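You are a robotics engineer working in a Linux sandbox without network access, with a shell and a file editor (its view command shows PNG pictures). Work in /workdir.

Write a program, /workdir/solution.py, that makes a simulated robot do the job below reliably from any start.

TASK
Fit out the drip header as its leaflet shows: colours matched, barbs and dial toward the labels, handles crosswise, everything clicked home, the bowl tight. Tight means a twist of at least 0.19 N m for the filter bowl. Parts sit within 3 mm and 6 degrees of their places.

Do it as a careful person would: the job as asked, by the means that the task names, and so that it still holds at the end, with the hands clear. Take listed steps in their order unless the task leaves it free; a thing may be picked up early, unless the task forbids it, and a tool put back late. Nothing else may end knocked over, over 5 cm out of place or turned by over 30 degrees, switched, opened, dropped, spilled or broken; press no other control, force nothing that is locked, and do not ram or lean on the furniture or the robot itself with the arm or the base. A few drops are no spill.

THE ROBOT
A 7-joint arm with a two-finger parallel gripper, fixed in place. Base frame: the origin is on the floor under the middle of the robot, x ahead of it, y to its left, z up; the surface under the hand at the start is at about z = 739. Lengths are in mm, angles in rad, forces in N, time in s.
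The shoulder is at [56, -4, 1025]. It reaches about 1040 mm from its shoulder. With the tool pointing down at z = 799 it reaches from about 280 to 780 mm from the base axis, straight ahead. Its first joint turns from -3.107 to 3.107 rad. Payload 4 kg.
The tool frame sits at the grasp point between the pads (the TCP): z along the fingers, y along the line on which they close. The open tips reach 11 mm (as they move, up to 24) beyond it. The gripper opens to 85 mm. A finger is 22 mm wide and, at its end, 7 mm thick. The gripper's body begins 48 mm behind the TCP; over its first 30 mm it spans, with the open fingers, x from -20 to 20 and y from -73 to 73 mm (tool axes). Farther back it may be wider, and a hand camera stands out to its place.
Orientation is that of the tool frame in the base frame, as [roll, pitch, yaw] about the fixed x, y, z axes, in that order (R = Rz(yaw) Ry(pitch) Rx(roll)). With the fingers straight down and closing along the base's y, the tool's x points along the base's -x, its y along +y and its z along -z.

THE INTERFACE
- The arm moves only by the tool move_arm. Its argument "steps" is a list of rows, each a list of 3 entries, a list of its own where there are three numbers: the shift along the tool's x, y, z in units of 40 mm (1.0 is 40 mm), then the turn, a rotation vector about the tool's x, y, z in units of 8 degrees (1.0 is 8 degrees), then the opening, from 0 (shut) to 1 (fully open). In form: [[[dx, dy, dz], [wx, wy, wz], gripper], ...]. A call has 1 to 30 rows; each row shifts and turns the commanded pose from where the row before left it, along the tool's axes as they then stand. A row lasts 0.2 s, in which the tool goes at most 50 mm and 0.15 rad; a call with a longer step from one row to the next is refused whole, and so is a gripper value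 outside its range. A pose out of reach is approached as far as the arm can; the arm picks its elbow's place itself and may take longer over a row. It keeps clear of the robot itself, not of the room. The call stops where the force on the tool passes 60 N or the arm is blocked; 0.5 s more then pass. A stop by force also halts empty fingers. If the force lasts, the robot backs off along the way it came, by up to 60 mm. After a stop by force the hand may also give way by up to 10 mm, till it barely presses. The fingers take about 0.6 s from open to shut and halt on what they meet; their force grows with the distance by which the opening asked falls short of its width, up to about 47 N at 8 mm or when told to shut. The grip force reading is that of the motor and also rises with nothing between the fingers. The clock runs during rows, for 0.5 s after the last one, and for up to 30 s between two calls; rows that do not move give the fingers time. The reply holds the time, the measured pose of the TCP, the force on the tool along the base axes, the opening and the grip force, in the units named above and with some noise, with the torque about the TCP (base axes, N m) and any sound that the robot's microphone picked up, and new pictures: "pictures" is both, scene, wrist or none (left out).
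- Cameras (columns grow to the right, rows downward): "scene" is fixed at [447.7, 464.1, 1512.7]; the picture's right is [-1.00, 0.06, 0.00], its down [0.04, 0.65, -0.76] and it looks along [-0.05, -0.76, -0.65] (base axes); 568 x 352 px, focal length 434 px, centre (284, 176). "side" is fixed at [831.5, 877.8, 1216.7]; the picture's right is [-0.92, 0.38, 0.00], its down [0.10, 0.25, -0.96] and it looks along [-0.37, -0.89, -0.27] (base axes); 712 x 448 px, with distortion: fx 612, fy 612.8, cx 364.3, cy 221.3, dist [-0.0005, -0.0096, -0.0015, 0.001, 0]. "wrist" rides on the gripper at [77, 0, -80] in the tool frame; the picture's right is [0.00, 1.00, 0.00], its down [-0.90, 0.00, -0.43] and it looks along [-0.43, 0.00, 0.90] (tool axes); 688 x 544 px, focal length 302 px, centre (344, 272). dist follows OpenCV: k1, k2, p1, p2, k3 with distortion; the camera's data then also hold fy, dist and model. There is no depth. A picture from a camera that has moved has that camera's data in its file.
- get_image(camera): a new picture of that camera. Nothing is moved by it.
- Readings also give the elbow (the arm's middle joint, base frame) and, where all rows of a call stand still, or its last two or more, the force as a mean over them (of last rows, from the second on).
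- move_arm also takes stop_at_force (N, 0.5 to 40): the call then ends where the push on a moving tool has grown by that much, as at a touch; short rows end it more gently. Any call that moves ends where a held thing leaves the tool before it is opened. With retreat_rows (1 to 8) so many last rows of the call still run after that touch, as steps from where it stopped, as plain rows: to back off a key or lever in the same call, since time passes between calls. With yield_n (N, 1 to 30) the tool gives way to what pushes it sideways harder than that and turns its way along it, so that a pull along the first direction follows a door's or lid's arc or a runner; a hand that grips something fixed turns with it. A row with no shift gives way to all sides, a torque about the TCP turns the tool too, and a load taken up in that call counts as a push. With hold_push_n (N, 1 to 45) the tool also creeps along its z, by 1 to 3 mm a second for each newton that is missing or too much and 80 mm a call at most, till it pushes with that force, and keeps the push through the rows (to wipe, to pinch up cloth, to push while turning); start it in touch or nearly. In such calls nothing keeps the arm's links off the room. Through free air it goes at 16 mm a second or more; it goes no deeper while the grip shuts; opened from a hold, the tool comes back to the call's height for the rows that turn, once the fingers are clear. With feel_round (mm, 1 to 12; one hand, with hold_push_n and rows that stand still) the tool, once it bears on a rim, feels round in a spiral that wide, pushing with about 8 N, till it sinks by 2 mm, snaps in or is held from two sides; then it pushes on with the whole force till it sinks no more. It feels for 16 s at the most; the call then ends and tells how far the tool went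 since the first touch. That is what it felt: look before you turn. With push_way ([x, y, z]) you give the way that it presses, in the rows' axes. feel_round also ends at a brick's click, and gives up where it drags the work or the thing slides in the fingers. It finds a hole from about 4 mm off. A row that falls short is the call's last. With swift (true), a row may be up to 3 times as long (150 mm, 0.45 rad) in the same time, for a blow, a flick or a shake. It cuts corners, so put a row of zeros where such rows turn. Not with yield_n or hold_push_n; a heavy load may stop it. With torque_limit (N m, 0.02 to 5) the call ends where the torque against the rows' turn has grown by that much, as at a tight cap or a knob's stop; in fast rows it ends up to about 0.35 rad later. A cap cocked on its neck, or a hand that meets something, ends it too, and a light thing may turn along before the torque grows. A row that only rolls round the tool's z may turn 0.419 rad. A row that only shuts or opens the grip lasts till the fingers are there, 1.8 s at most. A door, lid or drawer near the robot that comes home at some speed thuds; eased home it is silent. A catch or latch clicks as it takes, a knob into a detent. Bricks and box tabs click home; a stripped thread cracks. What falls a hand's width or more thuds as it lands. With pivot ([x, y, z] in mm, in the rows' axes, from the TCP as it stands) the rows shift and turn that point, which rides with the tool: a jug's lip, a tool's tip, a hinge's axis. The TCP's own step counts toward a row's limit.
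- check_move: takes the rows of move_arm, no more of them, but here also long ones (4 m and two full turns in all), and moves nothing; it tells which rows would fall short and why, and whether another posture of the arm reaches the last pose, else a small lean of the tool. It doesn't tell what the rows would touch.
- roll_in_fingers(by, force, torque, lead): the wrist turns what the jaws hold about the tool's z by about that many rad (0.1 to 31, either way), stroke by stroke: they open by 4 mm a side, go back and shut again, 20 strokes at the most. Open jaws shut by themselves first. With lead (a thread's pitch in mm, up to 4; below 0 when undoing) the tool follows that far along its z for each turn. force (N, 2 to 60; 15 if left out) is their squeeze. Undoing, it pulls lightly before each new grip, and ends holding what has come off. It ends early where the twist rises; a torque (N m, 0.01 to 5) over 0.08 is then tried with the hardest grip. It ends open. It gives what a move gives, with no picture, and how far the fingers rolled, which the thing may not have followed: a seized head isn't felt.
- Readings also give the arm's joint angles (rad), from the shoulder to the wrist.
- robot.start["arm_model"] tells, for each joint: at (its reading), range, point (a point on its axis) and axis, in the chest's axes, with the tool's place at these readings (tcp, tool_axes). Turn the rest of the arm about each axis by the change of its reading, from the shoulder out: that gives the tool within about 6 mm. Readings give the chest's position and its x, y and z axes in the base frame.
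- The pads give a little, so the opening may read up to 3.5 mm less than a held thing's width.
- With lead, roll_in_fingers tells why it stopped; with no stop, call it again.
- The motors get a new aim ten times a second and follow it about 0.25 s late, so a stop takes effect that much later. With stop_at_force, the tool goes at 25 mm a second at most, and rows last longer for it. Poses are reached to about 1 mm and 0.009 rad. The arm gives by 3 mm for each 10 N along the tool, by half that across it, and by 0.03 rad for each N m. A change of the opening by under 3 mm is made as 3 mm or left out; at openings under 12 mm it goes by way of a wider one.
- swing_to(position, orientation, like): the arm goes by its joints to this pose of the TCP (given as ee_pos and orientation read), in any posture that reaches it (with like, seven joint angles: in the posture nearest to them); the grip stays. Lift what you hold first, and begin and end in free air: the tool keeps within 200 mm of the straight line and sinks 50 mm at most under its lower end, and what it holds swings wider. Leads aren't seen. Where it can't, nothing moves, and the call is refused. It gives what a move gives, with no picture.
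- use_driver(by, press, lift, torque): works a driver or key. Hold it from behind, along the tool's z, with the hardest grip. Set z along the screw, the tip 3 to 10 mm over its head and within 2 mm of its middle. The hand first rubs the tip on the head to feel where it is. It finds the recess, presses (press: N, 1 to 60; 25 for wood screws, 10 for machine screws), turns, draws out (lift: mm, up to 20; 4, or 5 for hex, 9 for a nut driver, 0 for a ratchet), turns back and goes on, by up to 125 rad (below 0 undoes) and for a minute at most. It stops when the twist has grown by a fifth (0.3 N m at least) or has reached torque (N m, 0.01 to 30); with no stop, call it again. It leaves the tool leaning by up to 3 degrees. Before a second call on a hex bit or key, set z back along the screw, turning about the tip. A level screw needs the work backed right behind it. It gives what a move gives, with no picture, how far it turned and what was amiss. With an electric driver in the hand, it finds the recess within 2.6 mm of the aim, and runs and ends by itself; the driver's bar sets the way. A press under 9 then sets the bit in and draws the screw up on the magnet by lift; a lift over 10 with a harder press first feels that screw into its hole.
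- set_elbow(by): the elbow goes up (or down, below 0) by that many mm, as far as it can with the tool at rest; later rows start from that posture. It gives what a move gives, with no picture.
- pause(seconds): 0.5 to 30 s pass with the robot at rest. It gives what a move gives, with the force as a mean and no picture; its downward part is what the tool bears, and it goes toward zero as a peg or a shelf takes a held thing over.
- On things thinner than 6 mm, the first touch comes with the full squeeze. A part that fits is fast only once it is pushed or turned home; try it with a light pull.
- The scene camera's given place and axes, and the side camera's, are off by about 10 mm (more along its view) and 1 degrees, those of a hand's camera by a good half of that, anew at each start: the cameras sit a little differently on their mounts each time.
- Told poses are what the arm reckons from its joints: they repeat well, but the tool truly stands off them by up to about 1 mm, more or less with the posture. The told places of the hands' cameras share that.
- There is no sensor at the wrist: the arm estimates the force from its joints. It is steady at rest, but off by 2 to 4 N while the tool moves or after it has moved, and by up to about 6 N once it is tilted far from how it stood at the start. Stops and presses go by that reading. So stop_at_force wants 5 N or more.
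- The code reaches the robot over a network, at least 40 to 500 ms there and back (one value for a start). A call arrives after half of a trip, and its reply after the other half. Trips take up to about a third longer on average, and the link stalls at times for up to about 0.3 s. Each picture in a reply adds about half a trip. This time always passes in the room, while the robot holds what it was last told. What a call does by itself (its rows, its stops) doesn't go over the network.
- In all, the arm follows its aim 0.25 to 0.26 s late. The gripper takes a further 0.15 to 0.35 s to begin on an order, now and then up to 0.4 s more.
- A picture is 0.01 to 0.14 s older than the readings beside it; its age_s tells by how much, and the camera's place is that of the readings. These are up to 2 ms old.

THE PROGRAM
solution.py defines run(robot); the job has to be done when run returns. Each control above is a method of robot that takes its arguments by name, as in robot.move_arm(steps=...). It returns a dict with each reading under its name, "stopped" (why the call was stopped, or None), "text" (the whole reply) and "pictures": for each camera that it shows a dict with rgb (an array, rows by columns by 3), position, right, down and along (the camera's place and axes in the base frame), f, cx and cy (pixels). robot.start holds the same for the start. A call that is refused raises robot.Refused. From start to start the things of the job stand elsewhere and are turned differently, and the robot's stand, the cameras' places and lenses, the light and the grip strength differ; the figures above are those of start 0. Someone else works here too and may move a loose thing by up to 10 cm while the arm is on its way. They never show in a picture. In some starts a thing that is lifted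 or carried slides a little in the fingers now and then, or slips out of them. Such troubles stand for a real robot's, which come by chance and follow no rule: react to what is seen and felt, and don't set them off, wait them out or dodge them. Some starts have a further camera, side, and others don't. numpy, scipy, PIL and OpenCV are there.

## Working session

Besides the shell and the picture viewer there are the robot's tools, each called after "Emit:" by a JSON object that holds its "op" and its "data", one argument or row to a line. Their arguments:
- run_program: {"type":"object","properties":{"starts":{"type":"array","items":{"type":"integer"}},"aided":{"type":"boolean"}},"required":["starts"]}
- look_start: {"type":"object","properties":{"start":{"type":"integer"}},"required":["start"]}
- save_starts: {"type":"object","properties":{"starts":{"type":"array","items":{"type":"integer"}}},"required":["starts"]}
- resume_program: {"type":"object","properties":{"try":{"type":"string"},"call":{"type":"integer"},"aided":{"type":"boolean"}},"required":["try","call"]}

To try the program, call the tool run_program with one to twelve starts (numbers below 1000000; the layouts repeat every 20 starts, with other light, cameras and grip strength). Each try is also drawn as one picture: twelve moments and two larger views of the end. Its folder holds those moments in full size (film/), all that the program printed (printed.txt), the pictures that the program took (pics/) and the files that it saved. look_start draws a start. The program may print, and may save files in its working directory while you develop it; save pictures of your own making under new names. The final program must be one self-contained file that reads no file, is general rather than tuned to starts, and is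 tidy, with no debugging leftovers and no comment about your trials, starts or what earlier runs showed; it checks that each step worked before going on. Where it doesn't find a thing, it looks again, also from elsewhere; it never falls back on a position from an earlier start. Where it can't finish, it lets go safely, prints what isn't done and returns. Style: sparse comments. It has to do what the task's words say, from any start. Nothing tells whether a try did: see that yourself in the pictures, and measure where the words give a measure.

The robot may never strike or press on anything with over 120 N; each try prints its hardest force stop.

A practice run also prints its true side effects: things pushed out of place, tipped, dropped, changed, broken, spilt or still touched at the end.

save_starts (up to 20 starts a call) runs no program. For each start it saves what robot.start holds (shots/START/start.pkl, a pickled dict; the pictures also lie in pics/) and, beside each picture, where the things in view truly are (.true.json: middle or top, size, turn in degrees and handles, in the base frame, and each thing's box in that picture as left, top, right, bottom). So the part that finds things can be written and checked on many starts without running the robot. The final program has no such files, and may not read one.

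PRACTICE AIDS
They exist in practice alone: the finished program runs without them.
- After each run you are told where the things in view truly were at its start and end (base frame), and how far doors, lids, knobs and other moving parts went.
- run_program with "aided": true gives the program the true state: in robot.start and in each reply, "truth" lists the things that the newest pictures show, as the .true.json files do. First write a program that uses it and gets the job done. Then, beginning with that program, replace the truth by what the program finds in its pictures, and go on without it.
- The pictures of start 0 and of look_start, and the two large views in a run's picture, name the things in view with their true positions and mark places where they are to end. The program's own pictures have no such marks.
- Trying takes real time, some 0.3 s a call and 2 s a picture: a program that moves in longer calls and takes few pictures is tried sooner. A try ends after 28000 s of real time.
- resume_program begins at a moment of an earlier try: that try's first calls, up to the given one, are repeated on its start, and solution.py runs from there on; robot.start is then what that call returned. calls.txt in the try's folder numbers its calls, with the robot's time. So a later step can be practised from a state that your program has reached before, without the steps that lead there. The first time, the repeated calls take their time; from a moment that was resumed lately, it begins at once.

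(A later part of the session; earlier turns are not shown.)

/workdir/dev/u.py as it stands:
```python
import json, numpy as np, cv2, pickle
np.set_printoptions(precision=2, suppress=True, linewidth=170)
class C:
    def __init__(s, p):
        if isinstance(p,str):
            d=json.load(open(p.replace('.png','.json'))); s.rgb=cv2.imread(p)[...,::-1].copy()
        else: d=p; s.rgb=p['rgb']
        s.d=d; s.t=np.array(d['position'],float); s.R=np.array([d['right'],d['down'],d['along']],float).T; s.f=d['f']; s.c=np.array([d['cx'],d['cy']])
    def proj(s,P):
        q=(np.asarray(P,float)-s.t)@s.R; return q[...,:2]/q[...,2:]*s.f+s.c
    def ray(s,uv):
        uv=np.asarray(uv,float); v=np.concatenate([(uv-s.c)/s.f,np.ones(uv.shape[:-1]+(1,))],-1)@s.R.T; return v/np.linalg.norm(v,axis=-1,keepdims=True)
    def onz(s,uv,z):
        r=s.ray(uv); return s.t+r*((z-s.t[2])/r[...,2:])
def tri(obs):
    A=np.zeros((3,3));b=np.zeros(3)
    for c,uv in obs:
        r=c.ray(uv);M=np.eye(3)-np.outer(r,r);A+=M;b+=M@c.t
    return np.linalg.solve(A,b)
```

View /tmp/m.png

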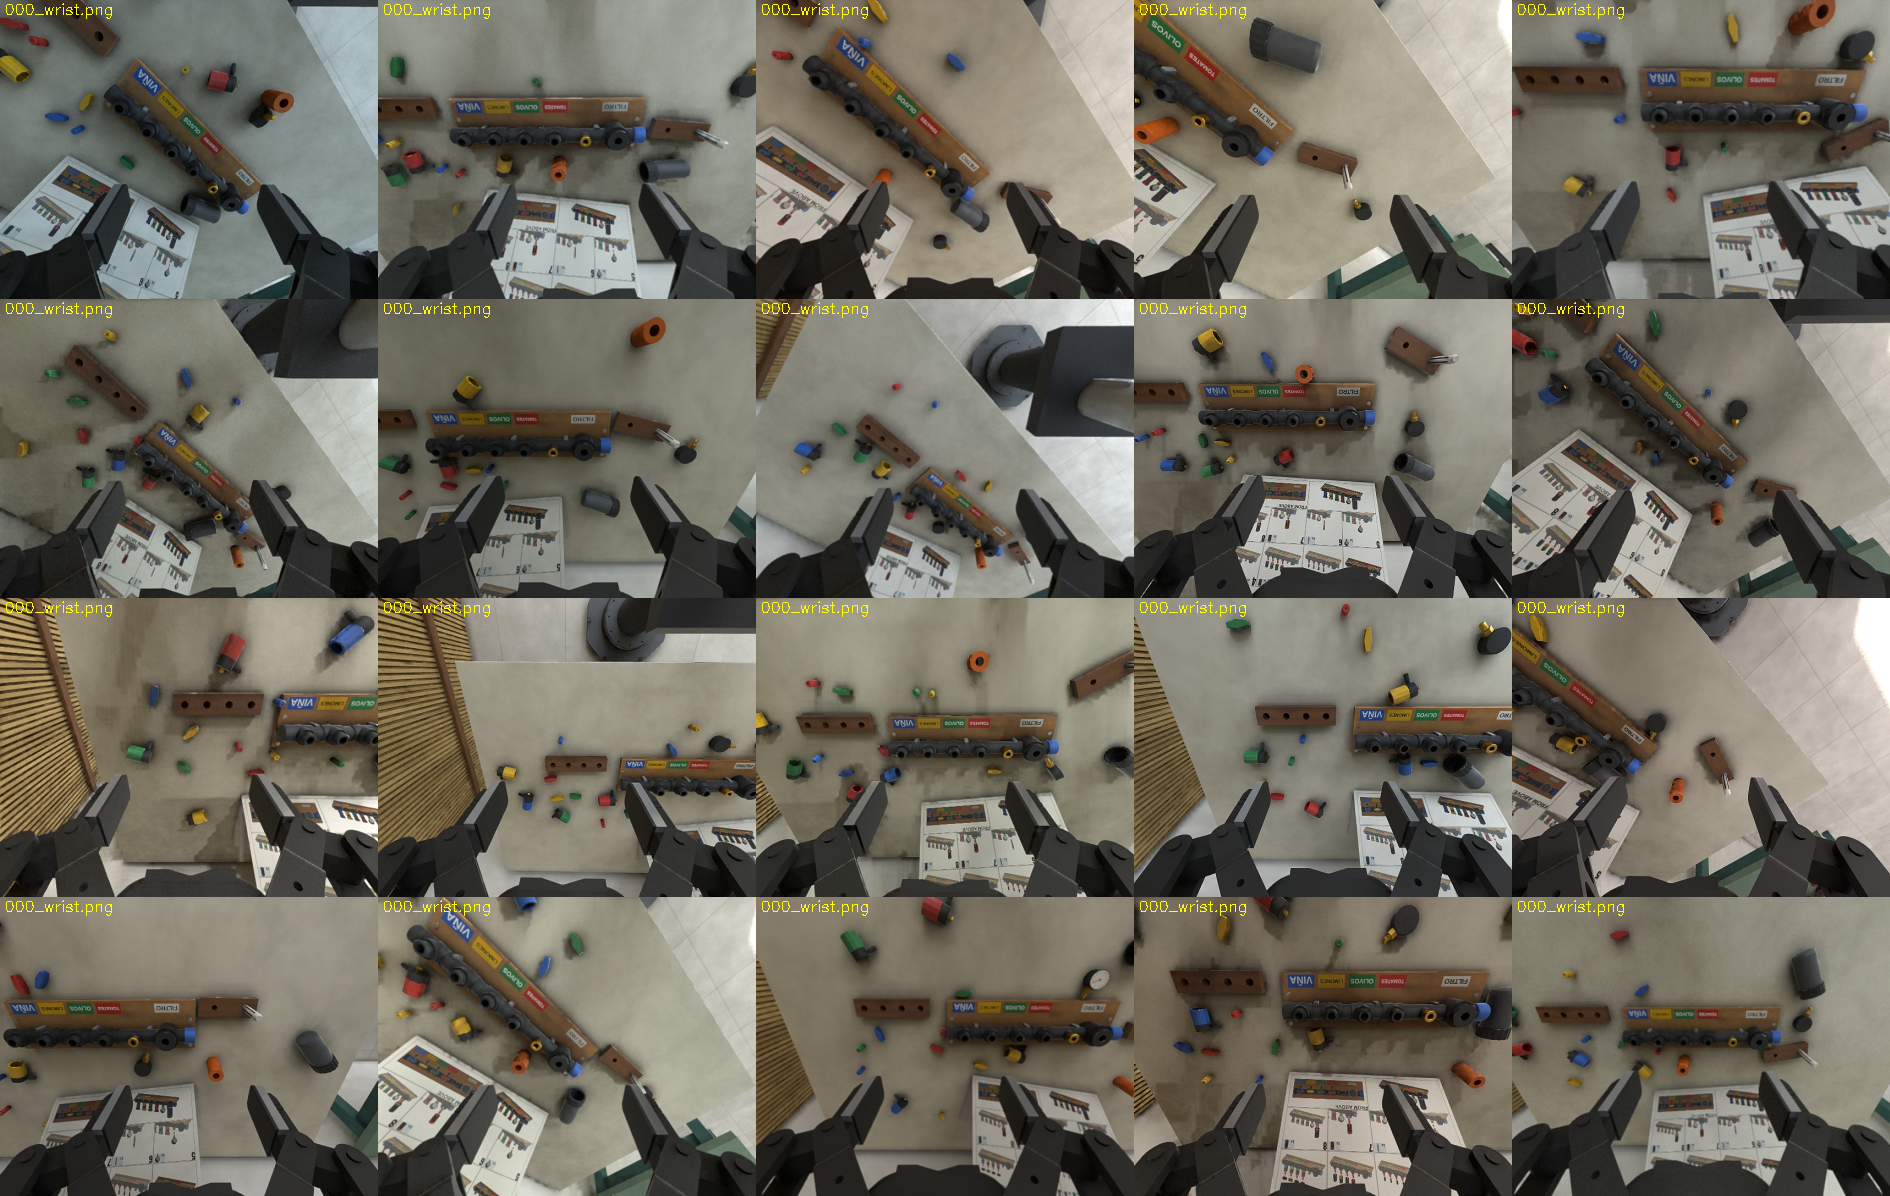

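```bash
cd /workdir && cat > /tmp/f.py <<'E'
import sys; sys.path.insert(0,'/workdir/dev')
from u import *
out={}
for s in range(20):
    c=C(f'shots/{s}/pics/000_wrist.png'); im=cv2.GaussianBlur(c.rgb.astype(np.float32),(0,0),0.8)
    T=json.load(open(f'shots/{s}/pics/000_wrist.true.json'))['things']
    px=im[60:330,150:540].reshape(-1,3); tab=np.median(px,0)
    ch=np.median(px/px.mean(1,keepdims=True),0); tab=ch*np.median(px.mean(1))
    print(s,tab,end=';')
    hsv=cv2.cvtColor(im/tab.astype(np.float32),cv2.COLOR_RGB2HSV)
    for t in T:
        if 'box' not in t: continue
        x0,y0,x1,y1=t['box']
        if y1>330 or x0<2 or x1>685 or y0<2: continue
        b=hsv[y0:y1,x0:x1].reshape(-1,3); n=t['name'].split()[0] if 'filter' not in t['name'] else t['name']
        if n in('filter bowl','pressure'): b=hsv[(y0+y1)//2-4:(y0+y1)//2+5,(x0+x1)//2-4:(x0+x1)//2+5].reshape(-1,3)
        elif n=='filter spine': b=b[b[:,2]>np.percentile(b[:,2],90)]
        else: b=b[b[:,1]>np.percentile(b[:,1],70)]
        if n=='red': b[:,0]=(b[:,0]+180)%360-180
        out.setdefault(n,[]).append(np.median(b,0))
print()
for n,v in out.items():
    v=np.array(v); print(n,len(v),np.percentile(v,[0,10,50,90,100],axis=0).T.tolist().__repr__()[:0],*[np.percentile(v[:,i],[0,10,50,90,100]) for i in range(3)])
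c=C('runs/002_start0/pics/032_wrist.png'); im=cv2.GaussianBlur(c.rgb.astype(np.float32),(0,0),1.5); tab=np.median(im[20:80,200:600].reshape(-1,3),0)
hsv=cv2.cvtColor(im/tab,cv2.COLOR_RGB2HSV)
for n,(x,y) in dict(board=(400,170),blue=(158,140),yel=(200,115),gr=(300,112),red=(400,115),white=(590,120),pipe=(455,222),brass=(520,238),rack=(8,130),bowl=(580,320),collar=(505,320),finger=(480,370)).items(): print(n,hsv[y,x])
E
python3 /tmp/f.py
```

```text
0 [87.75 94.01 89.69];1 [96.8  97.48 89.3 ];2 [138.79 128.37 111.41];3 [151.21 145.45 127.74];4 [91.08 88.09 78.55];5 [110.69 110.36  98.  ];6 [99.99 97.91 85.34];7 [138.31 138.01 128.25];8 [92.51 89.02 79.54];9 [97.21 93.18 83.36];10 [118.04 108.87  90.78];11 [153.04 148.41 132.01];12 [120.38 115.94  99.2 ];13 [129.14 127.48 116.29];14 [149.95 139.96 126.16];15 [127.02 121.12 107.15];16 [132.45 128.89 113.39];17 [108.27 100.19  84.16];18 [86.35 77.34 64.16];19 [110.24 105.6   91.29];
filter disc pack 7  [19.97 20.01 20.49 22.12 23.03] [0.71 0.71 0.79 0.87 0.89] [0.6  0.62 0.68 1.43 1.61]
red 27  [-3.65 -1.64  0.39  2.15  7.31] [0.55 0.59 0.64 0.69 0.7 ] [0.48 0.78 1.02 1.22 1.51]
yellow 32  [42.1  42.95 44.11 45.61 46.45] [0.59 0.66 0.71 0.78 0.85] [0.48 0.72 1.1  1.34 1.71]
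blue 37  [221.86 222.22 222.9  223.57 224.62] [0.62 0.63 0.7  0.74 0.75] [0.51 0.93 1.08 1.55 1.75]
pressure 11  [ 42.37 221.   222.67 226.04 226.22] [0.07 0.08 0.15 0.18 0.49] [0.24 0.24 0.41 0.65 1.6 ]
green 27  [132.87 141.16 144.66 148.72 151.24] [0.44 0.46 0.52 0.58 0.62] [0.38 0.62 0.8  0.95 1.07]
filter spine 5  [219.24 219.84 221.15 221.98 222.43] [0.1  0.11 0.11 0.13 0.13] [1.6  1.63 1.72 1.95 1.99]
filter bowl 3  [220.04 220.23 220.96 221.08 221.12] [0.15 0.15 0.16 0.17 0.18] [0.49 0.5  0.53 0.54 0.54]
board [30.4   0.37  0.76]
blue [221.04   0.8    1.14]
yel [46.49  0.84  1.23]
gr [146.21   0.66   0.73]
red [358.99   0.71   1.02]
white [218.57   0.13   1.46]
pipe [215.45   0.22   0.37]
brass [45.05  0.62  1.33]
rack [22.22  0.41  0.66]
bowl [219.49   0.25   0.79]
collar [219.98   0.25   0.44]
finger [159.22   0.06   0.23]
```

```bash
cd /workdir && cat > dev/hdr0.py <<'E'
import sys; sys.path.insert(0,'/workdir/dev')
from u import *
from scipy.optimize import least_squares
from scipy.spatial.transform import Rotation as Rot
from scipy.ndimage import map_coordinates
cs=[C(f'runs/002_start0/pics/{n:03d}_wrist.png') for n in (29,32,34,37,39,41)]
def prep(c):
    im=c.rgb.astype(np.float32); px=im[20:330].reshape(-1,3); tab=np.median(px/px.mean(1,keepdims=True),0)*np.median(px.mean(1)); c.im=im/tab.astype(np.float32)
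for c in cs: prep(c)
# header frame: origin filter axis, x along the pipe to the blue end, y to the back (leaflet), z up
def frame(h):
    return Rot.from_rotvec([0,0,h[2]]).as_matrix(), np.array([h[0],h[1],0])
def proj(c,d,P):
    R=c.R@Rot.from_rotvec(d[3:]).as_matrix(); t=c.t+c.R@d[:3]; q=(P-t)@R; return q[...,:2]/q[...,2:]*c.f+c.c
c=cs[1]
h=np.array([572,-220,np.radians(-135)]); R,t=frame(h)
k=1.35
for n,uv in dict(blue=[(1033,143),(1143,144),(1149,198),(1042,198)],red=[(1411,147),(1521,148),(1519,202),(1411,201)],white=[(1669,156),(1783,156),(1774,198),(1664,197)],board=[(1009,135),(1855,142),(1794,367),(1058,362)]).items():
    uv=(np.array(uv)-[929,0])/k; print(n,((c.onz(uv,754)-t)@R).ravel())
print(tri([(cs[1],(np.array([1411,147])-[929,0])/k),(cs[2],(np.array([224,681])-[0,540])/k),(cs[0],(np.array([724,150]))/k)]))
E
python3 dev/hdr0.py
```

```text
blue [351.5  -73.56 754.   294.54 -73.26 754.   295.41 -47.26 754.   352.71 -47.06 754.  ]
red [155.97 -72.28 754.    99.16 -71.98 754.    98.   -45.95 754.   155.58 -46.25 754.  ]
white [ 22.24 -68.46 754.   -36.63 -68.64 754.   -36.98 -48.4  754.    21.33 -48.69 754.  ]
board [363.06 -77.24 754.   -71.8  -75.28 754.   -71.63  44.3  754.   363.27  43.43 754.  ]
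[ 411.13 -279.68  757.41]/workdir/dev/hdr0.py:8: RuntimeWarning: invalid value encountered in divide
  im=c.rgb.astype(np.float32); px=im[20:330].reshape(-1,3); tab=np.median(px/px.mean(1,keepdims=True),0)*np.median(px.mean(1)); c.im=im/tab.astype(np.float32)
```

```bash
mkdir -p /workdir/src && cd /workdir && cat > src/00_base.py <<'E'
"""Fits out the drip header: cartridges, taps, handles, gauge, spine, disc pack and bowl, in the leaflet's order.

Lengths are in mm and angles in rad. A pose is a 4x4 matrix in the base frame unless it says otherwise.
"""
import itertools

import cv2
import numpy as np
from scipy.spatial.transform import Rotation

EX, EY, EZ = np.eye(3)
DEG = np.pi / 180
TABLE = 739.0


class Trouble(Exception):
    """A step did not work."""


def unit(v):
    v = np.asarray(v, float)
    return v / np.maximum(np.linalg.norm(v, axis=-1, keepdims=True), 1e-9)


def rot(vector):
    return cv2.Rodrigues(np.asarray(vector, float))[0]


def rotvec(R):
    return Rotation.from_matrix(R).as_rotvec()


def pose(R=None, t=(0, 0, 0)):
    T = np.eye(4)
    T[:3, 3] = t
    if R is not None:
        T[:3, :3] = R
    return T


def inv(T):
    return pose(T[:3, :3].T, -T[:3, :3].T @ T[:3, 3])


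def apply(T, points):
    return np.asarray(points, float) @ T[:3, :3].T + T[:3, 3]


def shifted(T, by):
    return pose(T[:3, :3], T[:3, 3] + by)


def turn(angle, axis=EZ):
    return pose(rot(angle * np.asarray(axis, float)))


def nudge(six):
    return pose(rot(six[3:]), six[:3])


def wrap(angle, period=2 * np.pi):
    return (angle + period / 2) % period - period / 2


def heading(v):
    return float(np.arctan2(v[1], v[0]))


def level(angle):
    return np.array([np.cos(angle), np.sin(angle), 0.0])


def angle_between(a, b):
    return float(np.arccos(np.clip(unit(a) @ unit(b), -1, 1)))


def frame(z, y, t=(0, 0, 0)):
    """The pose with this z axis whose y axis lies nearest to the one given."""
    z = unit(z)
    x = unit(np.cross(y, z))
    return pose(np.column_stack([x, np.cross(z, x), z]), t)
E
cat > src/10_arm.py <<'E'


class Kinematics:
    """The arm's joints: exact forward kinematics, and the postures that reach a tool pose."""
    UPPER, FORE, HAND = 420.8, 314.3, 309.5

    def __init__(self, start):
        model = start['arm_model']
        chest = pose(np.array(start['chest axes']).T, start['chest position'])
        self.rest = np.array(model['at'])
        self.range = np.array(model['range'])
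        self.points = apply(chest, model['point'])
        self.axes = unit(np.array(model['axis']) @ chest[:3, :3].T)
        self.tool = chest @ pose(np.array(model['tool_axes']).T, model['tcp'])
        self.shoulder = np.array([*self.points[0, :2], self.points[1, 2]])

    def forward(self, q):
        """The tool's pose and a point on each joint."""
        T, points = np.eye(4), []
        for point, axis, change in zip(self.points, self.axes, q - self.rest):
            points.append(apply(T, point))
            R = rot(axis * change)
            T = T @ pose(R, point - R @ point)
        return T @ self.tool, np.array(points)

    def postures(self, T, swivels):
        """Joint angles for each swivel of the elbow from the upright, with the room left to the nearest limit."""
        line = T[:3, 3] - self.HAND * T[:3, 2] - self.shoulder
        reach = np.linalg.norm(line)
        if not 240 < reach < self.UPPER + self.FORE - 3:
            return np.zeros((len(swivels), 7)), np.full(len(swivels), -1.0)
        along = line / reach
        up = unit(EZ - along * along[2])
        a = (self.UPPER ** 2 - self.FORE ** 2 + reach ** 2) / (2 * reach)
        out = np.outer(np.cos(swivels), up) + np.outer(np.sin(swivels), np.cross(along, up))
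        upper = (a * along + np.sqrt(self.UPPER ** 2 - a ** 2) * out) / self.UPPER
        fore = (line - self.UPPER * upper) / self.FORE
        q1, q2 = np.arctan2(upper[:, 1], upper[:, 0]), np.arccos(upper[:, 2].clip(-1, 1))
        R = self._zy(q1, q2)
        local = np.einsum('nji,nj->ni', R, fore)
        q3, q4 = -np.arctan2(local[:, 1], local[:, 0]), np.arccos(local[:, 2].clip(-1, 1))
        M = (R @ self._zy(-q3, q4)).transpose(0, 2, 1) @ (T[:3, :3] * [-1, -1, 1])
        q = np.column_stack([q1, q2, q3, q4, -np.arctan2(M[:, 1, 2], M[:, 0, 2]),
                             np.arccos(M[:, 2, 2].clip(-1, 1)), -np.arctan2(M[:, 2, 1], -M[:, 2, 0])])
        return q, np.minimum(q - self.range[:, 0], self.range[:, 1] - q).min(1)

    @staticmethod
    def _zy(a, b):
        ca, sa, cb, sb = np.cos(a), np.sin(a), np.cos(b), np.sin(b)
        return np.array([[ca * cb, -sa, ca * sb], [sa * cb, ca, sa * sb], [-sb, 0 * a, cb]]).transpose(2, 0, 1)
E
cat > /tmp/g.py <<'E'
import sys; sys.path.insert(0,'/workdir/dev')
from u import *
exec(open('src/00_base.py').read()+open('src/10_arm.py').read())
for s in range(20):
    d=pickle.load(open(f'shots/{s}/start.pkl','rb')); K=Kinematics(d)
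    T=pose(Rotation.from_euler('xyz',d['orientation']).as_matrix(),d['ee_pos'])
    sw=np.linspace(-2,2,401); q,m=K.postures(T,sw); i=np.argmin(np.abs(q-d['joint angles']).sum(1))
    F,_=K.forward(q[i]); F0,_=K.forward(K.postures(T,np.array([0.]))[0][0])
    c=C(d['pictures']['wrist']); M=inv(T)@pose(c.R,c.t)
    if s<12: print(s,sw[i].round(2),q[i]-d['joint angles'],F[:3,3]-T[:3,3],F0[:3,3]-T[:3,3],M[:3,3],np.degrees(rotvec(M[:3,:3])))
E
python3 /tmp/g.py
```

```text
0 0.0 [-0.    0.   -0.01 -0.    0.    0.   -0.01] [ 1.11  0.95 -0.03] [ 1.11  0.95 -0.03] [ 76.9   -0.22 -79.7 ] [-20.12 -19.96  88.35]
1 0.47 [-0.03 -0.03 -0.02  0.03 -0.02 -0.    0.01] [-12.52   1.91   4.38] [-0.13  1.44 -0.08] [ 77.    -0.02 -79.8 ] [-19.99 -19.98  88.38]
2 -0.07 [ 0.01  0.01  0.01 -0.01 -0.   -0.    0.  ] [ 2.83 -0.38 -0.8 ] [ 0.96  1.1  -0.08] [ 77.24   0.21 -79.85] [-19.97 -19.97  88.42]
3 -0.42 [-0.01  0.02 -0.01 -0.02 -0.01  0.   -0.  ] [ 8.05 -0.83 -4.49] [ 0.37  1.22 -0.07] [ 76.76   0.67 -79.65] [-19.98 -19.97  88.32]
4 -0.42 [-0.01  0.02 -0.01 -0.02 -0.02  0.    0.  ] [ 9.07 -0.31 -4.31] [0.34 1.25 0.01] [ 77.04   0.3  -79.55] [-19.93 -19.93  88.45]
5 -0.01 [ 0.01  0.    0.01 -0.   -0.   -0.   -0.  ] [ 1.48  0.12 -0.09] [1.3  0.53 0.  ] [ 77.1    0.02 -79.8 ] [-20.05 -19.94  88.21]
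6 0.26 [-0.   -0.03  0.    0.02 -0.02 -0.    0.01] [-9.46 -0.93  2.39] [-0.48  1.23 -0.1 ] [ 76.4   -0.21 -79.6 ] [-20.22 -19.99  88.4 ]
7 0.0 [-0.01  0.   -0.02 -0.    0.    0.   -0.01] [ 1.44  0.03 -0.01] [ 1.44  0.03 -0.01] [ 77.6    0.17 -79.6 ] [-20.05 -19.96  88.36]
8 0.78 [-0.04 -0.03 -0.03  0.03 -0.03  0.   -0.  ] [-14.86   0.09   6.54] [-0.06  1.31 -0.07] [ 77.54  -0.22 -79.76] [-19.97 -20.11  88.34]
9 -0.01 [ 0.  0. -0. -0. -0. -0. -0.] [ 1.38  0.7  -0.16] [ 1.15  0.96 -0.06] [ 77.    -0.52 -79.5 ] [-19.97 -19.82  88.47]
10 0.04 [-2.34  1.13 -1.47 -0.03 -0.83 -0.43  0.86] [-1.52  1.5   0.31] [ 0.01  1.41 -0.09] [ 76.5   -0.11 -79.6 ] [-19.96 -20.06  88.35]
11 -0.15 [ 0.    0.01  0.01 -0.01 -0.01  0.    0.  ] [ 4.42 -2.75 -1.37] [1.01 0.76 0.02] [ 77.    -0.09 -79.8 ] [-19.98 -19.96  88.26]
```

```bash
cd /workdir && cat > src/20_view.py <<'E'


MOUNT = pose(np.array([[0, -0.9021, -0.4314], [1, 0, 0], [0, -0.4314, 0.9021]]), (77.0, 0.0, -79.7))
COLOURS = ('red', 'green', 'yellow', 'blue')
# Weights on white-balanced RGB that are high on a material and low on what lies round it.
CONTRAST = {'red': (1, -0.5, -0.5), 'green': (-1, 1.5, -0.5), 'yellow': (0.3, 0.7, -1), 'blue': (-0.5, -0.5, 1),
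            'orange': (1.2, -0.4, -0.8), 'wood': (2, -0.5, -1.5), 'black': (-0.45, -0.33, -0.2),
            'white': (0.2, 0.33, 0.45), 'grey': (-2.6, -0.3, 2.6)}


class View:
    """One picture of the hand camera, white-balanced on the table top."""

    def __init__(self, picture, gap, eye):
        told = pose(np.column_stack([picture['right'], picture['down'], picture['along']]), picture['position'])
        self.tool = told @ inv(MOUNT)
        self.gap, self.f, self.centre = gap, picture['f'], np.array([picture['cx'], picture['cy']]) - 0.5
        self.raw = picture['rgb']
        self.size = np.array(self.raw.shape[1::-1])
        self.set_eye(eye)
        self.balance(self.table_colour())

    def set_eye(self, eye):
        self.eye = eye
        self.camera = self.tool @ eye
        self.origin = self.camera[:3, 3]

    def table_colour(self):
        pixels = self.raw[10:330:6, 40:-40:6].reshape(-1, 3) + 0.5
        light = pixels.mean(1)
        tint = pixels / light[:, None]
        plain = (np.abs(tint - np.median(tint, 0)).max(1) < 0.06) & (light > 0.7 * np.median(light))
        plain |= plain.sum() < 20
        return np.median(tint[plain], 0) * np.median(light[plain])

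    def balance(self, white):
        self.white = white
        self.image = cv2.GaussianBlur(self.raw.astype(np.float32) / white.astype(np.float32), (0, 0), 0.6)
        self.maps, self.masks = {}, {}

    def project(self, points, camera=None):
        camera = self.camera if camera is None else camera
        local = (np.asarray(points, float) - camera[:3, 3]) @ camera[:3, :3]
        return local[..., :2] / np.maximum(local[..., 2:], 5.0) * self.f + self.centre

    def on_level(self, pixels, z):
        flat = (np.asarray(pixels, float) - self.centre) / self.f
        rays = flat @ self.camera[:3, :2].T + self.camera[:3, 2]
        return self.origin + rays * ((z - self.origin[2]) / np.minimum(rays[..., 2:], -0.02))

    def inside(self, pixels, border=3):
        return ((pixels >= border) & (pixels < self.size - 1 - border)).all(-1)

    def read(self, image, pixels):
        at = np.clip(np.rint(pixels), 0, self.size - 1).astype(int)
        return image[at[..., 1], at[..., 0]]

    def contrast(self, colour):
        if colour not in self.maps:
            self.maps[colour] = self.image @ np.array(CONTRAST[colour], np.float32)
        return self.maps[colour]

    def mask(self, colour):
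        if not self.masks:
            smooth = cv2.GaussianBlur(self.image, (0, 0), 0.6)
            hue, sat, value = cv2.split(cv2.cvtColor(smooth, cv2.COLOR_RGB2HSV))
            vivid = sat * value > 0.09
            cold = (hue > 185) & (hue < 260)
            self.masks = {
                'red': ((hue > 340) | (hue < 10)) & (sat > 0.42) & vivid,
                'green': (hue > 105) & (hue < 175) & (sat > 0.25) & (sat * value > 0.06),
                'yellow': (hue > 37) & (hue < 62) & (sat > 0.46) & vivid,
                'blue': cold & (sat > 0.47) & vivid,
                'orange': (hue >= 10) & (hue < 32) & (sat > 0.62) & vivid,
                'wood': (hue >= 10) & (hue <= 37) & (sat > 0.25) & (sat <= 0.62),
                'grey': cold & (sat > 0.08) & (sat <= 0.47) & (value < 1.15),
                'black': (sat <= 0.47) & ((cold & (sat > 0.06) & (value < 0.8)) | (value < 0.3)),
                'white': (sat < 0.3) & cold & (sat > 0.05) & (value > 0.95)}
        return self.masks[colour]

    def blobs(self, mask, least):
        """The pixels of each connected patch of at least this many."""
        count, labels, stats, _ = cv2.connectedComponentsWithStats(mask.astype(np.uint8), connectivity=8)
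        found = []
        for k in np.flatnonzero(stats[1:count, 4] >= least) + 1:
            x, y, w, h = stats[k, :4]
            found.append(np.argwhere(labels[y:y + h, x:x + w] == k)[:, ::-1] + [x, y])
        return found

    def edges(self, pixels, normals, colour, reach):
        """Where the colour ends along each outward normal, and how sharply."""
        steps = np.arange(-reach - 2, reach + 2.1, 0.5)
        along = normals[:, ::-1] * [1, -1]
        spots = (pixels[:, None] + normals[:, None] * steps[:, None]).astype(np.float32)
        profile = sum(cv2.remap(self.contrast(colour), spots + (k * along[:, None]).astype(np.float32), None,
                                cv2.INTER_LINEAR, borderMode=cv2.BORDER_REPLICATE) for k in (-1.2, 0, 1.2)) / 3
        drop = (profile[:, :-6] + profile[:, 1:-5] + profile[:, 2:-4]
                - profile[:, 4:-2] - profile[:, 5:-1] - profile[:, 6:]) / 3
        steps = steps[3:-3]
        peak = np.zeros_like(drop, bool)
        peak[:, 1:-1] = (drop[:, 1:-1] >= drop[:, :-2]) & (drop[:, 1:-1] > drop[:, 2:])
        best = np.argmax(np.where(peak, drop * np.exp(-0.7 * (steps / reach) ** 2), -1), 1).clip(1, len(steps) - 2)
        rows = np.arange(len(best))
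        before, top, after = (drop[rows, best + k] for k in (-1, 0, 1))
        fine = 0.25 * (after - before) / np.maximum(2 * top - before - after, 1e-6)
        return pixels + normals * (steps[best] + fine.clip(-0.5, 0.5))[:, None], np.where(peak[rows, best], top, 0)


def solve(residuals, x, spread, scale, rounds=3):
    """Robust Gauss-Newton. The unknowns have a prior of this spread about zero; returns them and their covariance."""
    x, spread = np.array(x, float), np.asarray(spread, float)
    probe = np.minimum(spread, 1.0) * 1e-3
    for _ in range(rounds):
        r, trust = residuals(x)
        J = np.column_stack([(residuals(x + step)[0] - r) / h for step, h in zip(np.diag(probe), probe)])
        change = np.zeros_like(x)
        for _ in range(4):
            weight = trust / (1 + ((r + J @ change) / scale) ** 2) ** 2
            H = J.T @ (J * weight[:, None]) + np.diag(spread ** -2)
            change = -np.linalg.solve(H, J.T @ (weight * r) + x / spread ** 2)
        x += change
    return x, np.linalg.inv(H)
E
cat > src/30_header.py <<'E'


# The header's frame lies on the table under the filter head: x along the pipe to the outlets, y away from the labels.
BOARD_TOP = 15.0
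OUTLET_X = (128.0, 193.0, 258.0, 323.0)
LABELS = [(x, -60.0, 28.5, 13.0) for x in OUTLET_X] + [(-7.5, -58.5, 29.0, 10.0)]


def label_points(label, inset, count=5):
    x, y, half_x, half_y = label
    grid = np.array(list(itertools.product(np.linspace(-1, 1, count), (-1, 0, 1))))
    return np.column_stack([grid * [half_x - inset, half_y - inset] + [x, y], np.full(len(grid), BOARD_TOP)])


def spot_header(view):
    """A rough pose of the header and the colours of its labels, or None."""
    patches = []
    for colour in COLOURS:
        closed = cv2.morphologyEx(view.mask(colour).astype(np.uint8), cv2.MORPH_CLOSE, np.ones((3, 3)))
        for pixels in view.blobs(closed, 60):
            flat = view.on_level(pixels, TABLE + BOARD_TOP)
            if 35 < max(cv2.minAreaRect(flat[:, :2].astype(np.float32))[1]) < 75:
                patches.append(flat.mean(0))
    inner = np.array([label_points(label, 3) for label in LABELS])
    wood = label_points((150, -35, 180, 6), 0, 15)
    best = (0.0, None, None)
    for a, b in itertools.permutations(patches, 2):
        span = np.linalg.norm(b - a)
        for i, j in itertools.combinations(range(4), 2):
            if abs(span / (OUTLET_X[j] - OUTLET_X[i]) - 1) > 0.12:
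                continue
            T = turn(heading(b - a))
            T[:3, 3] = (a + b) / 2 - apply(T, [(OUTLET_X[i] + OUTLET_X[j]) / 2, LABELS[0][1], BOARD_TOP])
            pixels = view.project(apply(T, inner))
            shares = np.array([view.read(view.mask(c), pixels[:4]).mean(1) for c in COLOURS])
            order = [COLOURS[k] for k in shares.argmax(0)]
            score = shares.max(0).sum() + view.read(view.mask('wood'), view.project(apply(T, wood))).mean()
            score += view.read(view.mask('white'), pixels[4]).mean()
            if len(set(order)) == 4 and shares.max(0).min() > 0.2 and score > best[0]:
                best = (score, T, order)
    return best[1:] if best[0] > 2.8 else None
E
cat > dev/build.py <<'E'
import sys,glob
# build.py [harness.py] : concatenates src into solution.py
s=''.join(open(f).read() for f in sorted(glob.glob('/workdir/src/*.py')))
if len(sys.argv)>1: s+='\n\n'+open(sys.argv[1]).read()
open('/workdir/solution.py','w').write(s)
E
cat > dev/L.py <<'E'
import glob as _g, json, pickle, sys, time, os
exec(''.join(open(f).read() for f in sorted(_g.glob('/workdir/src/*.py'))))
np.set_printoptions(precision=2, suppress=True, linewidth=190)
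def pic(p):
    d=json.load(open(p.replace('.png','.json'))); d['rgb']=cv2.imread(p)[...,::-1].copy(); return d
E
cat > /tmp/h.py <<'E'
exec(open('/workdir/dev/L.py').read())
for s in range(20):
    v=View(pic(f'shots/{s}/pics/000_wrist.png'),85,MOUNT); t=time.time(); h=spot_header(v)
    print(s,h and (h[0][:3,3],round(heading(h[0][:3,0])/DEG,1),h[1]),round(time.time()-t,2))
E
python3 /tmp/h.py
```

```text
0 (array([ 571.88, -220.45,  739.  ]), -135.1, ['red', 'green', 'yellow', 'blue']) 0.04
1 (array([510.97, 155.1 , 739.  ]), -89.2, ['red', 'green', 'yellow', 'blue']) 0.03
2 (array([ 537.66, -256.13,  739.  ]), -135.1, ['red', 'green', 'yellow', 'blue']) 0.03
3 None 0.02
4 (array([508.85, 146.41, 739.  ]), -90.2, ['red', 'green', 'yellow', 'blue']) 0.03
5 (array([ 566.78, -226.08,  739.  ]), -134.3, ['red', 'green', 'yellow', 'blue']) 0.03
6 (array([507.1 , 197.15, 739.  ]), -89.9, ['red', 'green', 'yellow', 'blue']) 0.04
7 (array([ 575.64, -211.04,  739.  ]), -134.9, ['red', 'green', 'yellow', 'blue']) 0.03
8 (array([509.83,  97.23, 739.  ]), -89.9, ['red', 'green', 'yellow', 'blue']) 0.04
9 (array([ 501.06, -289.9 ,  739.  ]), -134.6, ['red', 'green', 'yellow', 'blue']) 0.02
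10 (array([505.61, 545.35, 739.  ]), -89.4, ['red', 'green', 'yellow', 'blue']) 0.07
11 (array([574.32, 203.19, 739.  ]), -90.8, ['red', 'green', 'yellow', 'blue']) 0.07
12 (array([565.26, 151.47, 739.  ]), -89.8, ['red', 'green', 'yellow', 'blue']) 0.04
13 (array([566.29, 292.34, 739.  ]), -90.0, ['red', 'green', 'yellow', 'blue']) 0.04
14 None 0.02
15 (array([517.66, 253.09, 739.  ]), -89.5, ['red', 'green', 'yellow', 'blue']) 0.03
16 (array([ 606.61, -265.23,  739.  ]), -134.7, ['red', 'green', 'yellow', 'blue']) 0.04
17 (array([516.02, 243.07, 739.  ]), -90.0, ['red', 'green', 'yellow', 'blue']) 0.03
18 (array([515.75, 352.01, 739.  ]), -89.9, ['red', 'green', 'yellow', 'blue']) 0.04
19 (array([506.37, 250.17, 739.  ]), -89.8, ['red', 'green', 'yellow', 'blue']) 0.02
```

```bash
cd /workdir && cat > dev/h_data.py <<'E'
import time, pickle
np.set_printoptions(precision=2, suppress=True, linewidth=190)
def run(robot):
    K=Kinematics(robot.start); log=open('log.txt','w'); S={'o':robot.start}; pics=[]
    def P(*a): print(*a,file=log,flush=True)
    def cur(): o=S['o']; return pose(Rotation.from_euler('xyz',o['orientation']).as_matrix(),o['ee_pos'])
    def swing(T,q=None):
        if q is None:
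            sw=np.linspace(-1.2,1.2,25); qs,m=K.postures(T,sw); i=np.argmax(np.minimum(m,0.4)-0.1*np.abs(sw)); q=qs[i]
            if m[i]<0: P('unreach'); return False
        t0=S['o']['time']; q0=np.array(S['o']['joint angles'])
        try: o=robot.swing_to(position=T[:3,3].tolist(),orientation=Rotation.from_matrix(T[:3,:3]).as_euler('xyz').tolist(),like=q.tolist())
        except robot.Refused as e: P('refused',e); return False
        S['o']=o; E=inv(T)@cur()
        P('swing dt',round(o['time']-t0,1),'dq',round(np.abs(q-q0).max(),2),'err',E[:3,3],rotvec(E[:3,:3])/DEG,'q',q,np.abs(np.array(o['joint angles'])-q).max().round(2),o['stopped'],o['wrist_force'],round(time.time()%1e4)); return True
    def shot(tag,cam='wrist'):
        p=robot.get_image(camera=cam)['pictures'][cam]; pics.append((tag,S['o']['finger_gap'],p,cur())); return p
    def aim(c,tgt,up): 
        z=unit(np.array(tgt)-c); return frame(z,-np.array(up,float),c)@inv(MOUNT)
    def rows(r,**k):
        o=robot.move_arm(steps=r,pictures='none',**k); S['o']=o; return o
    H=None
    for az in (-15,20,-45):
        c=K.shoulder*[1,1,0]+400*level(az*DEG)+[0,0,1230]
        T=aim(c,c+[0,0,-100],level(az*DEG))
        if not swing(T):
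            q=np.array(S['o']['joint angles'])
            for f in (0.33,0.66):
                qq=q+(K.postures(T,np.array([0.]))[0][0]-q)*f; swing(K.forward(qq)[0],qq)
            swing(T)
        h=spot_header(View(shot('find'),85,MOUNT))
        if h: H=h[0]; break
    P('header',H[:3,3],heading(H[:3,0])/DEG)
    for u in (-220,50,320,590):
        c=apply(H,[u,-110,430]); swing(aim(c,c+[0,0,-100],H[:3,1])); shot('survey')
    for c,t,up in (((250,-90,260),(230,-20,15),(1,0,0)),((160,20,250),(160,-70,15),(0,1,0)),((60,-90,260),(90,-20,15),(-1,0,0)),((160,-190,250),(160,-60,15),(0,1,0))):
        swing(aim(apply(H,c),apply(H,t),H[:3,:3]@up)); shot('calib')
    c=apply(H,[160,-250,250]); swing(aim(c,c+[0,0,-100],H[:3,1])); shot('finger')
    for g in (0.6,0.25,0.0):
        o=rows([[[0,0,0],[0,0,0],g]]); P('grip',g,o['finger_gap'],o['grasp_force'],o['time']); shot('finger')
    for d in ([0,0,0],[0,0,0],[.5,0,0],[.5,0,0],[.5,0,0],[0,.3,0],[0,0,0],[-1.5,-.3,0],[0,0,30],[0,0,0],[0,0,-30],[0,0,0]):
        A=cur(); o=rows([[[x/40 for x in d],[0,0,0],1.0]]); E=inv(A)@cur(); P('step',d,E[:3,3],rotvec(E[:3,:3])/DEG,o['time'],o['wrist_force'])
    if abs(robot.start['ee_pos'][0]-357.2)<1:
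        cam=robot.start['pictures']['scene']; c=cam['position']+cam['along']*430+cam['down']*60
        for g in (1.0,0.4,0.0):
            rows([[[0,0,0],[0,0,0],g]])
            for k in (0,1):
                z=unit(cam['down']); y=cam['along'] if k==0 else cam['right']
                for sg in (1,-1):
                    if swing(frame(z,sg*np.array(y),c+z*30)): shot('hand','scene'); break
    pickle.dump((H,pics),open('data.pkl','wb'))
E
python3 dev/build.py dev/h_data.py
```

```text
(no output)
```

Emit:
{"op": "run_program", "data": {
  "starts": [0,10,5,6,13,14]
}}

```text
start 0: the program ran to its end; ended at 114 s after 51 calls; force stops 0; side effects: none; picture: runs/004_start0/film.png
truly, at the start (base frame, mm): filter disc pack middle [336.0, -152.0, 771.0], turned -140.0 degrees; red flow cartridge middle [237.0, -597.0, 755.0], turned 155.0 degrees; green flow cartridge middle [241.0, -787.0, 755.0], turned 57.0 degrees; yellow flow cartridge middle [282.0, -332.0, 755.0], turned -163.0 degrees; blue flow cartridge middle [405.0, -573.0, 755.0], turned -20.0 degrees; filter spine middle [717.0, 3.0, 791.0], turned -135.0 degrees; filter bowl middle [632.0, -289.0, 766.0], turned 62.0 degrees; pressure gauge middle [369.0, -170.0, 773.0], turned -34.0 degrees; red line tap middle [294.0, -254.0, 753.0], turned 168.0 degrees; red tap handle middle [210.0, -639.0, 747.0], turned -101.0 degrees; green line tap middle [26.0, -664.0, 753.0], turned -163.0 degrees; green tap handle middle [494.0, -480.0, 747.0], turned 39.0 degrees; yellow line tap middle [280.0, -679.0, 753.0], turned -49.0 degrees; yellow tap handle middle [345.0, -543.0, 747.0], turned 140.0 degrees; blue line tap middle [129.0, -375.0, 753.0], turned 146.0 degrees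; blue tap handle middle [378.0, -617.0, 747.0], turned -102.0 degrees
truly, at the end (base frame, mm): filter disc pack middle [336.0, -152.0, 771.0], turned -140.0 degrees; red flow cartridge middle [237.0, -597.0, 755.0], turned 155.0 degrees; green flow cartridge middle [241.0, -787.0, 755.0], turned 57.0 degrees; yellow flow cartridge middle [282.0, -332.0, 755.0], turned -163.0 degrees; blue flow cartridge middle [405.0, -573.0, 755.0], turned -20.0 degrees; filter spine middle [717.0, 3.0, 791.0], turned -135.0 degrees; filter bowl middle [632.0, -289.0, 766.0], turned 62.0 degrees; pressure gauge middle [369.0, -170.0, 773.0], turned -34.0 degrees; red line tap middle [294.0, -254.0, 753.0], turned 168.0 degrees; red tap handle middle [210.0, -639.0, 747.0], turned -101.0 degrees; green line tap middle [26.0, -664.0, 753.0], turned -163.0 degrees; green tap handle middle [494.0, -480.0, 747.0], turned 39.0 degrees; yellow line tap middle [280.0, -679.0, 753.0], turned -49.0 degrees; blue line tap middle [129.0, -375.0, 753.0], turned 146.0 degrees; blue tap handle middle [378.0, -617.0, 747.0], turned -102.0 degrees

start 10: the program ran to its end; ended at 84 s after 37 calls; force stops 0; side effects: none; picture: runs/004_start10/film.png
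truly, at the start (base frame, mm): filter disc pack middle [417.0, 520.0, 771.0], turned -148.0 degrees; red flow cartridge middle [554.0, 106.0, 755.0], turned 148.0 degrees; green flow cartridge middle [595.0, 355.0, 755.0], turned -179.0 degrees; yellow flow cartridge middle [574.0, 194.0, 755.0], turned -86.0 degrees; blue flow cartridge middle [451.0, 177.0, 755.0], turned 7.0 degrees; filter spine middle [422.0, 710.0, 791.0], turned -118.0 degrees; filter bowl middle [614.0, 506.0, 766.0], turned 47.0 degrees; pressure gauge middle [398.0, 405.0, 750.0], turned 127.0 degrees; red line tap middle [370.0, 73.0, 753.0], turned 65.0 degrees; red tap handle middle [633.0, 164.0, 747.0], turned 97.0 degrees; green line tap middle [565.0, -122.0, 753.0], turned 163.0 degrees; green tap handle middle [615.0, -23.0, 747.0], turned 49.0 degrees; yellow line tap middle [796.0, 13.0, 753.0], turned 23.0 degrees; yellow tap handle middle [520.0, -6.0, 747.0], turned -53.0 degrees; blue line tap middle [324.0, 274.0, 753.0], turned -135.0 degrees; blue tap handle middle [439.0, -83.0, 747.0], turned -17.0 degrees
truly, at the end (base frame, mm): filter disc pack middle [417.0, 520.0, 771.0], turned -148.0 degrees; red flow cartridge middle [554.0, 106.0, 755.0], turned 148.0 degrees; green flow cartridge middle [595.0, 355.0, 755.0], turned -179.0 degrees; yellow flow cartridge middle [574.0, 194.0, 755.0], turned -86.0 degrees; blue flow cartridge middle [451.0, 177.0, 755.0], turned 7.0 degrees; filter spine middle [422.0, 710.0, 791.0], turned -118.0 degrees; filter bowl middle [614.0, 506.0, 766.0], turned 47.0 degrees; pressure gauge middle [398.0, 405.0, 750.0], turned 127.0 degrees; red line tap middle [370.0, 73.0, 753.0], turned 65.0 degrees; red tap handle middle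 [633.0, 164.0, 747.0], turned 97.0 degrees; green line tap middle [565.0, -122.0, 753.0], turned 163.0 degrees; green tap handle middle [615.0, -23.0, 747.0], turned 49.0 degrees; yellow line tap middle [796.0, 13.0, 753.0], turned 23.0 degrees; yellow tap handle middle [520.0, -6.0, 747.0], turned -53.0 degrees; blue line tap middle [324.0, 274.0, 753.0], turned -135.0 degrees; blue tap handle middle [439.0, -83.0, 747.0], turned -17.0 degrees

start 5: the program ran to its end; ended at 78 s after 36 calls; force stops 0; side effects: none; picture: runs/004_start5/film.png
truly, at the start (base frame, mm): filter disc pack middle [775.0, -174.0, 771.0], turned 132.0 degrees; red flow cartridge middle [308.0, -485.0, 755.0], turned 103.0 degrees; green flow cartridge middle [153.0, -649.0, 755.0], turned -151.0 degrees; yellow flow cartridge middle [85.0, -509.0, 755.0], turned -113.0 degrees; blue flow cartridge middle [211.0, -242.0, 755.0], turned 64.0 degrees; filter spine middle [739.0, -102.0, 791.0], turned -133.0 degrees; filter bowl middle [632.0, -314.0, 766.0], turned 105.0 degrees; pressure gauge middle [503.0, -56.0, 750.0], turned -61.0 degrees; red line tap middle [423.0, -470.0, 757.0], turned -57.0 degrees; red tap handle middle [301.0, -630.0, 747.0], turned -1.0 degrees; green line tap middle [417.0, -651.0, 753.0], turned -107.0 degrees; green tap handle middle [213.0, -617.0, 747.0], turned -97.0 degrees; yellow line tap middle [256.0, -330.0, 753.0], turned 47.0 degrees; yellow tap handle middle [337.0, -799.0, 747.0], turned -29.0 degrees; blue line tap middle [361.0, -555.0, 753.0], turned -107.0 degrees; blue tap handle middle [161.0, -359.0, 747.0], turned -159.0 degrees
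truly, at the end (base frame, mm): filter disc pack middle [775.0, -174.0, 771.0], turned 132.0 degrees; red flow cartridge middle [308.0, -485.0, 755.0], turned 103.0 degrees; green flow cartridge middle [153.0, -649.0, 755.0], turned -151.0 degrees; yellow flow cartridge middle [85.0, -509.0, 755.0], turned -113.0 degrees; blue flow cartridge middle [211.0, -242.0, 755.0], turned 64.0 degrees; filter spine middle [739.0, -102.0, 791.0], turned -133.0 degrees; filter bowl middle [632.0, -314.0, 766.0], turned 105.0 degrees; pressure gauge middle [503.0, -56.0, 750.0], turned -61.0 degrees; red line tap middle [423.0, -470.0, 757.0], turned -57.0 degrees; red tap handle middle [301.0, -630.0, 747.0], turned -1.0 degrees; green line tap middle [417.0, -651.0, 753.0], turned -107.0 degrees; green tap handle middle [213.0, -617.0, 747.0], turned -97.0 degrees; yellow line tap middle [256.0, -330.0, 753.0], turned 47.0 degrees; yellow tap handle middle [337.0, -799.0, 747.0], turned -29.0 degrees; blue line tap middle [361.0, -555.0, 753.0], turned -107.0 degrees; blue tap handle middle [161.0, -359.0, 747.0], turned -159.0 degrees

start 6: the program ran to its end; ended at 93 s after 36 calls; force stops 0; side effects: none; picture: runs/004_start6/film.png
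truly, at the start (base frame, mm): filter disc pack middle [289.0, 307.0, 771.0], turned 59.0 degrees; red flow cartridge middle [680.0, -309.0, 755.0], turned 98.0 degrees; green flow cartridge middle [760.0, -327.0, 755.0], turned 15.0 degrees; yellow flow cartridge middle [477.0, -526.0, 755.0], turned 172.0 degrees; blue flow cartridge middle [589.0, -44.0, 755.0], turned -4.0 degrees; filter spine middle [482.0, 379.0, 791.0], turned -103.0 degrees; filter bowl middle [698.0, 256.0, 766.0], turned -112.0 degrees; pressure gauge middle [537.0, 476.0, 750.0], turned 69.0 degrees; red line tap middle [579.0, -167.0, 757.0], turned 0.0 degrees; red tap handle middle [653.0, -180.0, 747.0], turned -110.0 degrees; green line tap middle [572.0, -286.0, 753.0], turned 155.0 degrees; green tap handle middle [656.0, -19.0, 747.0], turned 159.0 degrees; yellow line tap middle [400.0, -52.0, 758.0], turned -140.0 degrees; yellow tap handle middle [597.0, -92.0, 747.0], turned 94.0 degrees; blue line tap middle [368.0, -458.0, 753.0], turned 46.0 degrees; blue tap handle middle [569.0, -422.0, 747.0], turned -142.0 degrees
truly, at the end (base frame, mm): filter disc pack middle [289.0, 307.0, 771.0], turned 59.0 degrees; red flow cartridge middle [680.0, -309.0, 755.0], turned 98.0 degrees; green flow cartridge middle [760.0, -327.0, 755.0], turned 15.0 degrees; yellow flow cartridge middle [477.0, -526.0, 755.0], turned 172.0 degrees; blue flow cartridge middle [589.0, -44.0, 755.0], turned -4.0 degrees; filter spine middle [482.0, 379.0, 791.0], turned -103.0 degrees; filter bowl middle [698.0, 256.0, 766.0], turned -112.0 degrees; pressure gauge middle [537.0, 476.0, 750.0], turned 69.0 degrees; red line tap middle [579.0, -167.0, 757.0], turned 0.0 degrees; red tap handle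 middle [653.0, -180.0, 747.0], turned -110.0 degrees; green line tap middle [572.0, -286.0, 753.0], turned 155.0 degrees; green tap handle middle [656.0, -19.0, 747.0], turned 159.0 degrees; yellow line tap middle [400.0, -52.0, 758.0], turned -140.0 degrees; yellow tap handle middle [597.0, -92.0, 747.0], turned 94.0 degrees; blue line tap middle [368.0, -458.0, 753.0], turned 46.0 degrees; blue tap handle middle [569.0, -422.0, 747.0], turned -142.0 degrees

start 13: the program ran to its end; ended at 78 s after 36 calls; force stops 0; side effects: none; picture: runs/004_start13/film.png
truly, at the start (base frame, mm): filter disc pack middle [554.0, 534.0, 771.0], turned -42.0 degrees; red flow cartridge middle [310.0, -98.0, 755.0], turned -140.0 degrees; green flow cartridge middle [627.0, -221.0, 755.0], turned 1.0 degrees; yellow flow cartridge middle [701.0, -307.0, 755.0], turned 146.0 degrees; blue flow cartridge middle [564.0, -188.0, 755.0], turned -159.0 degrees; filter spine middle [436.0, 501.0, 791.0], turned -120.0 degrees; filter bowl middle [658.0, 243.0, 766.0], turned 52.0 degrees; pressure gauge middle [349.0, 190.0, 750.0], turned 142.0 degrees; red line tap middle [795.0, -156.0, 753.0], turned 143.0 degrees; red tap handle middle [755.0, -276.0, 747.0], turned 84.0 degrees; green line tap middle [604.0, -307.0, 753.0], turned 179.0 degrees; green tap handle middle [330.0, -300.0, 747.0], turned -84.0 degrees; yellow line tap middle [444.0, 37.0, 753.0], turned -158.0 degrees; yellow tap handle middle [355.0, -51.0, 747.0], turned 5.0 degrees; blue line tap middle [634.0, 68.0, 756.0], turned -42.0 degrees; blue tap handle middle [638.0, 151.0, 747.0], turned 94.0 degrees
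truly, at the end (base frame, mm): filter disc pack middle [554.0, 534.0, 771.0], turned -42.0 degrees; red flow cartridge middle [310.0, -98.0, 755.0], turned -140.0 degrees; green flow cartridge middle [627.0, -221.0, 755.0], turned 1.0 degrees; yellow flow cartridge middle [701.0, -307.0, 755.0], turned 146.0 degrees; blue flow cartridge middle [564.0, -188.0, 755.0], turned -159.0 degrees; filter spine middle [436.0, 501.0, 791.0], turned -120.0 degrees; filter bowl middle [658.0, 243.0, 766.0], turned 52.0 degrees; pressure gauge middle [349.0, 190.0, 750.0], turned 142.0 degrees; red line tap middle [795.0, -156.0, 753.0], turned 143.0 degrees; red tap handle middle [755.0, -276.0, 747.0], turned 84.0 degrees; green line tap middle [604.0, -307.0, 753.0], turned 179.0 degrees; green tap handle middle [330.0, -300.0, 747.0], turned -84.0 degrees; yellow line tap middle [444.0, 37.0, 753.0], turned -158.0 degrees; yellow tap handle middle [355.0, -51.0, 747.0], turned 5.0 degrees; blue line tap middle [634.0, 68.0, 756.0], turned -42.0 degrees; blue tap handle middle [638.0, 151.0, 747.0], turned 94.0 degrees

start 14: the program ran to its end; ended at 89 s after 36 calls; force stops 0; side effects: none; picture: runs/004_start14/film.png
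truly, at the start (base frame, mm): filter disc pack middle [690.0, -76.0, 771.0], turned -108.0 degrees; red flow cartridge middle [304.0, -479.0, 755.0], turned -149.0 degrees; green flow cartridge middle [134.0, -493.0, 755.0], turned 176.0 degrees; yellow flow cartridge middle [103.0, -660.0, 755.0], turned -144.0 degrees; blue flow cartridge middle [271.0, -367.0, 755.0], turned -74.0 degrees; filter spine middle [648.0, 51.0, 791.0], turned -153.0 degrees; filter bowl middle [646.0, -265.0, 766.0], turned 34.0 degrees; pressure gauge middle [514.0, -122.0, 750.0], turned -114.0 degrees; red line tap middle [444.0, -440.0, 756.0], turned 18.0 degrees; red tap handle middle [30.0, -613.0, 747.0], turned 15.0 degrees; green line tap middle [146.0, -398.0, 753.0], turned 103.0 degrees; green tap handle middle [442.0, -790.0, 747.0], turned 145.0 degrees; yellow line tap middle [561.0, -363.0, 753.0], turned -33.0 degrees; yellow tap handle middle [317.0, -325.0, 747.0], turned 176.0 degrees; blue line tap middle [266.0, -606.0, 753.0], turned 107.0 degrees; blue tap handle middle [208.0, -683.0, 747.0], turned 117.0 degrees
truly, at the end (base frame, mm): filter disc pack middle [690.0, -76.0, 771.0], turned -108.0 degrees; red flow cartridge middle [304.0, -479.0, 755.0], turned -149.0 degrees; green flow cartridge middle [134.0, -493.0, 755.0], turned 176.0 degrees; yellow flow cartridge middle [103.0, -660.0, 755.0], turned -144.0 degrees; blue flow cartridge middle [271.0, -367.0, 755.0], turned -74.0 degrees; filter spine middle [648.0, 51.0, 791.0], turned -153.0 degrees; filter bowl middle [646.0, -265.0, 766.0], turned 34.0 degrees; pressure gauge middle [514.0, -122.0, 750.0], turned -114.0 degrees; red line tap middle [444.0, -440.0, 756.0], turned 18.0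 degrees; red tap handle middle [30.0, -613.0, 747.0], turned 15.0 degrees; green line tap middle [146.0, -398.0, 753.0], turned 103.0 degrees; green tap handle middle [442.0, -790.0, 747.0], turned 145.0 degrees; yellow line tap middle [561.0, -363.0, 753.0], turned -33.0 degrees; yellow tap handle middle [317.0, -325.0, 747.0], turned 176.0 degrees; blue line tap middle [266.0, -606.0, 753.0], turned 107.0 degrees; blue tap handle middle [208.0, -683.0, 747.0], turned 117.0 degrees
```

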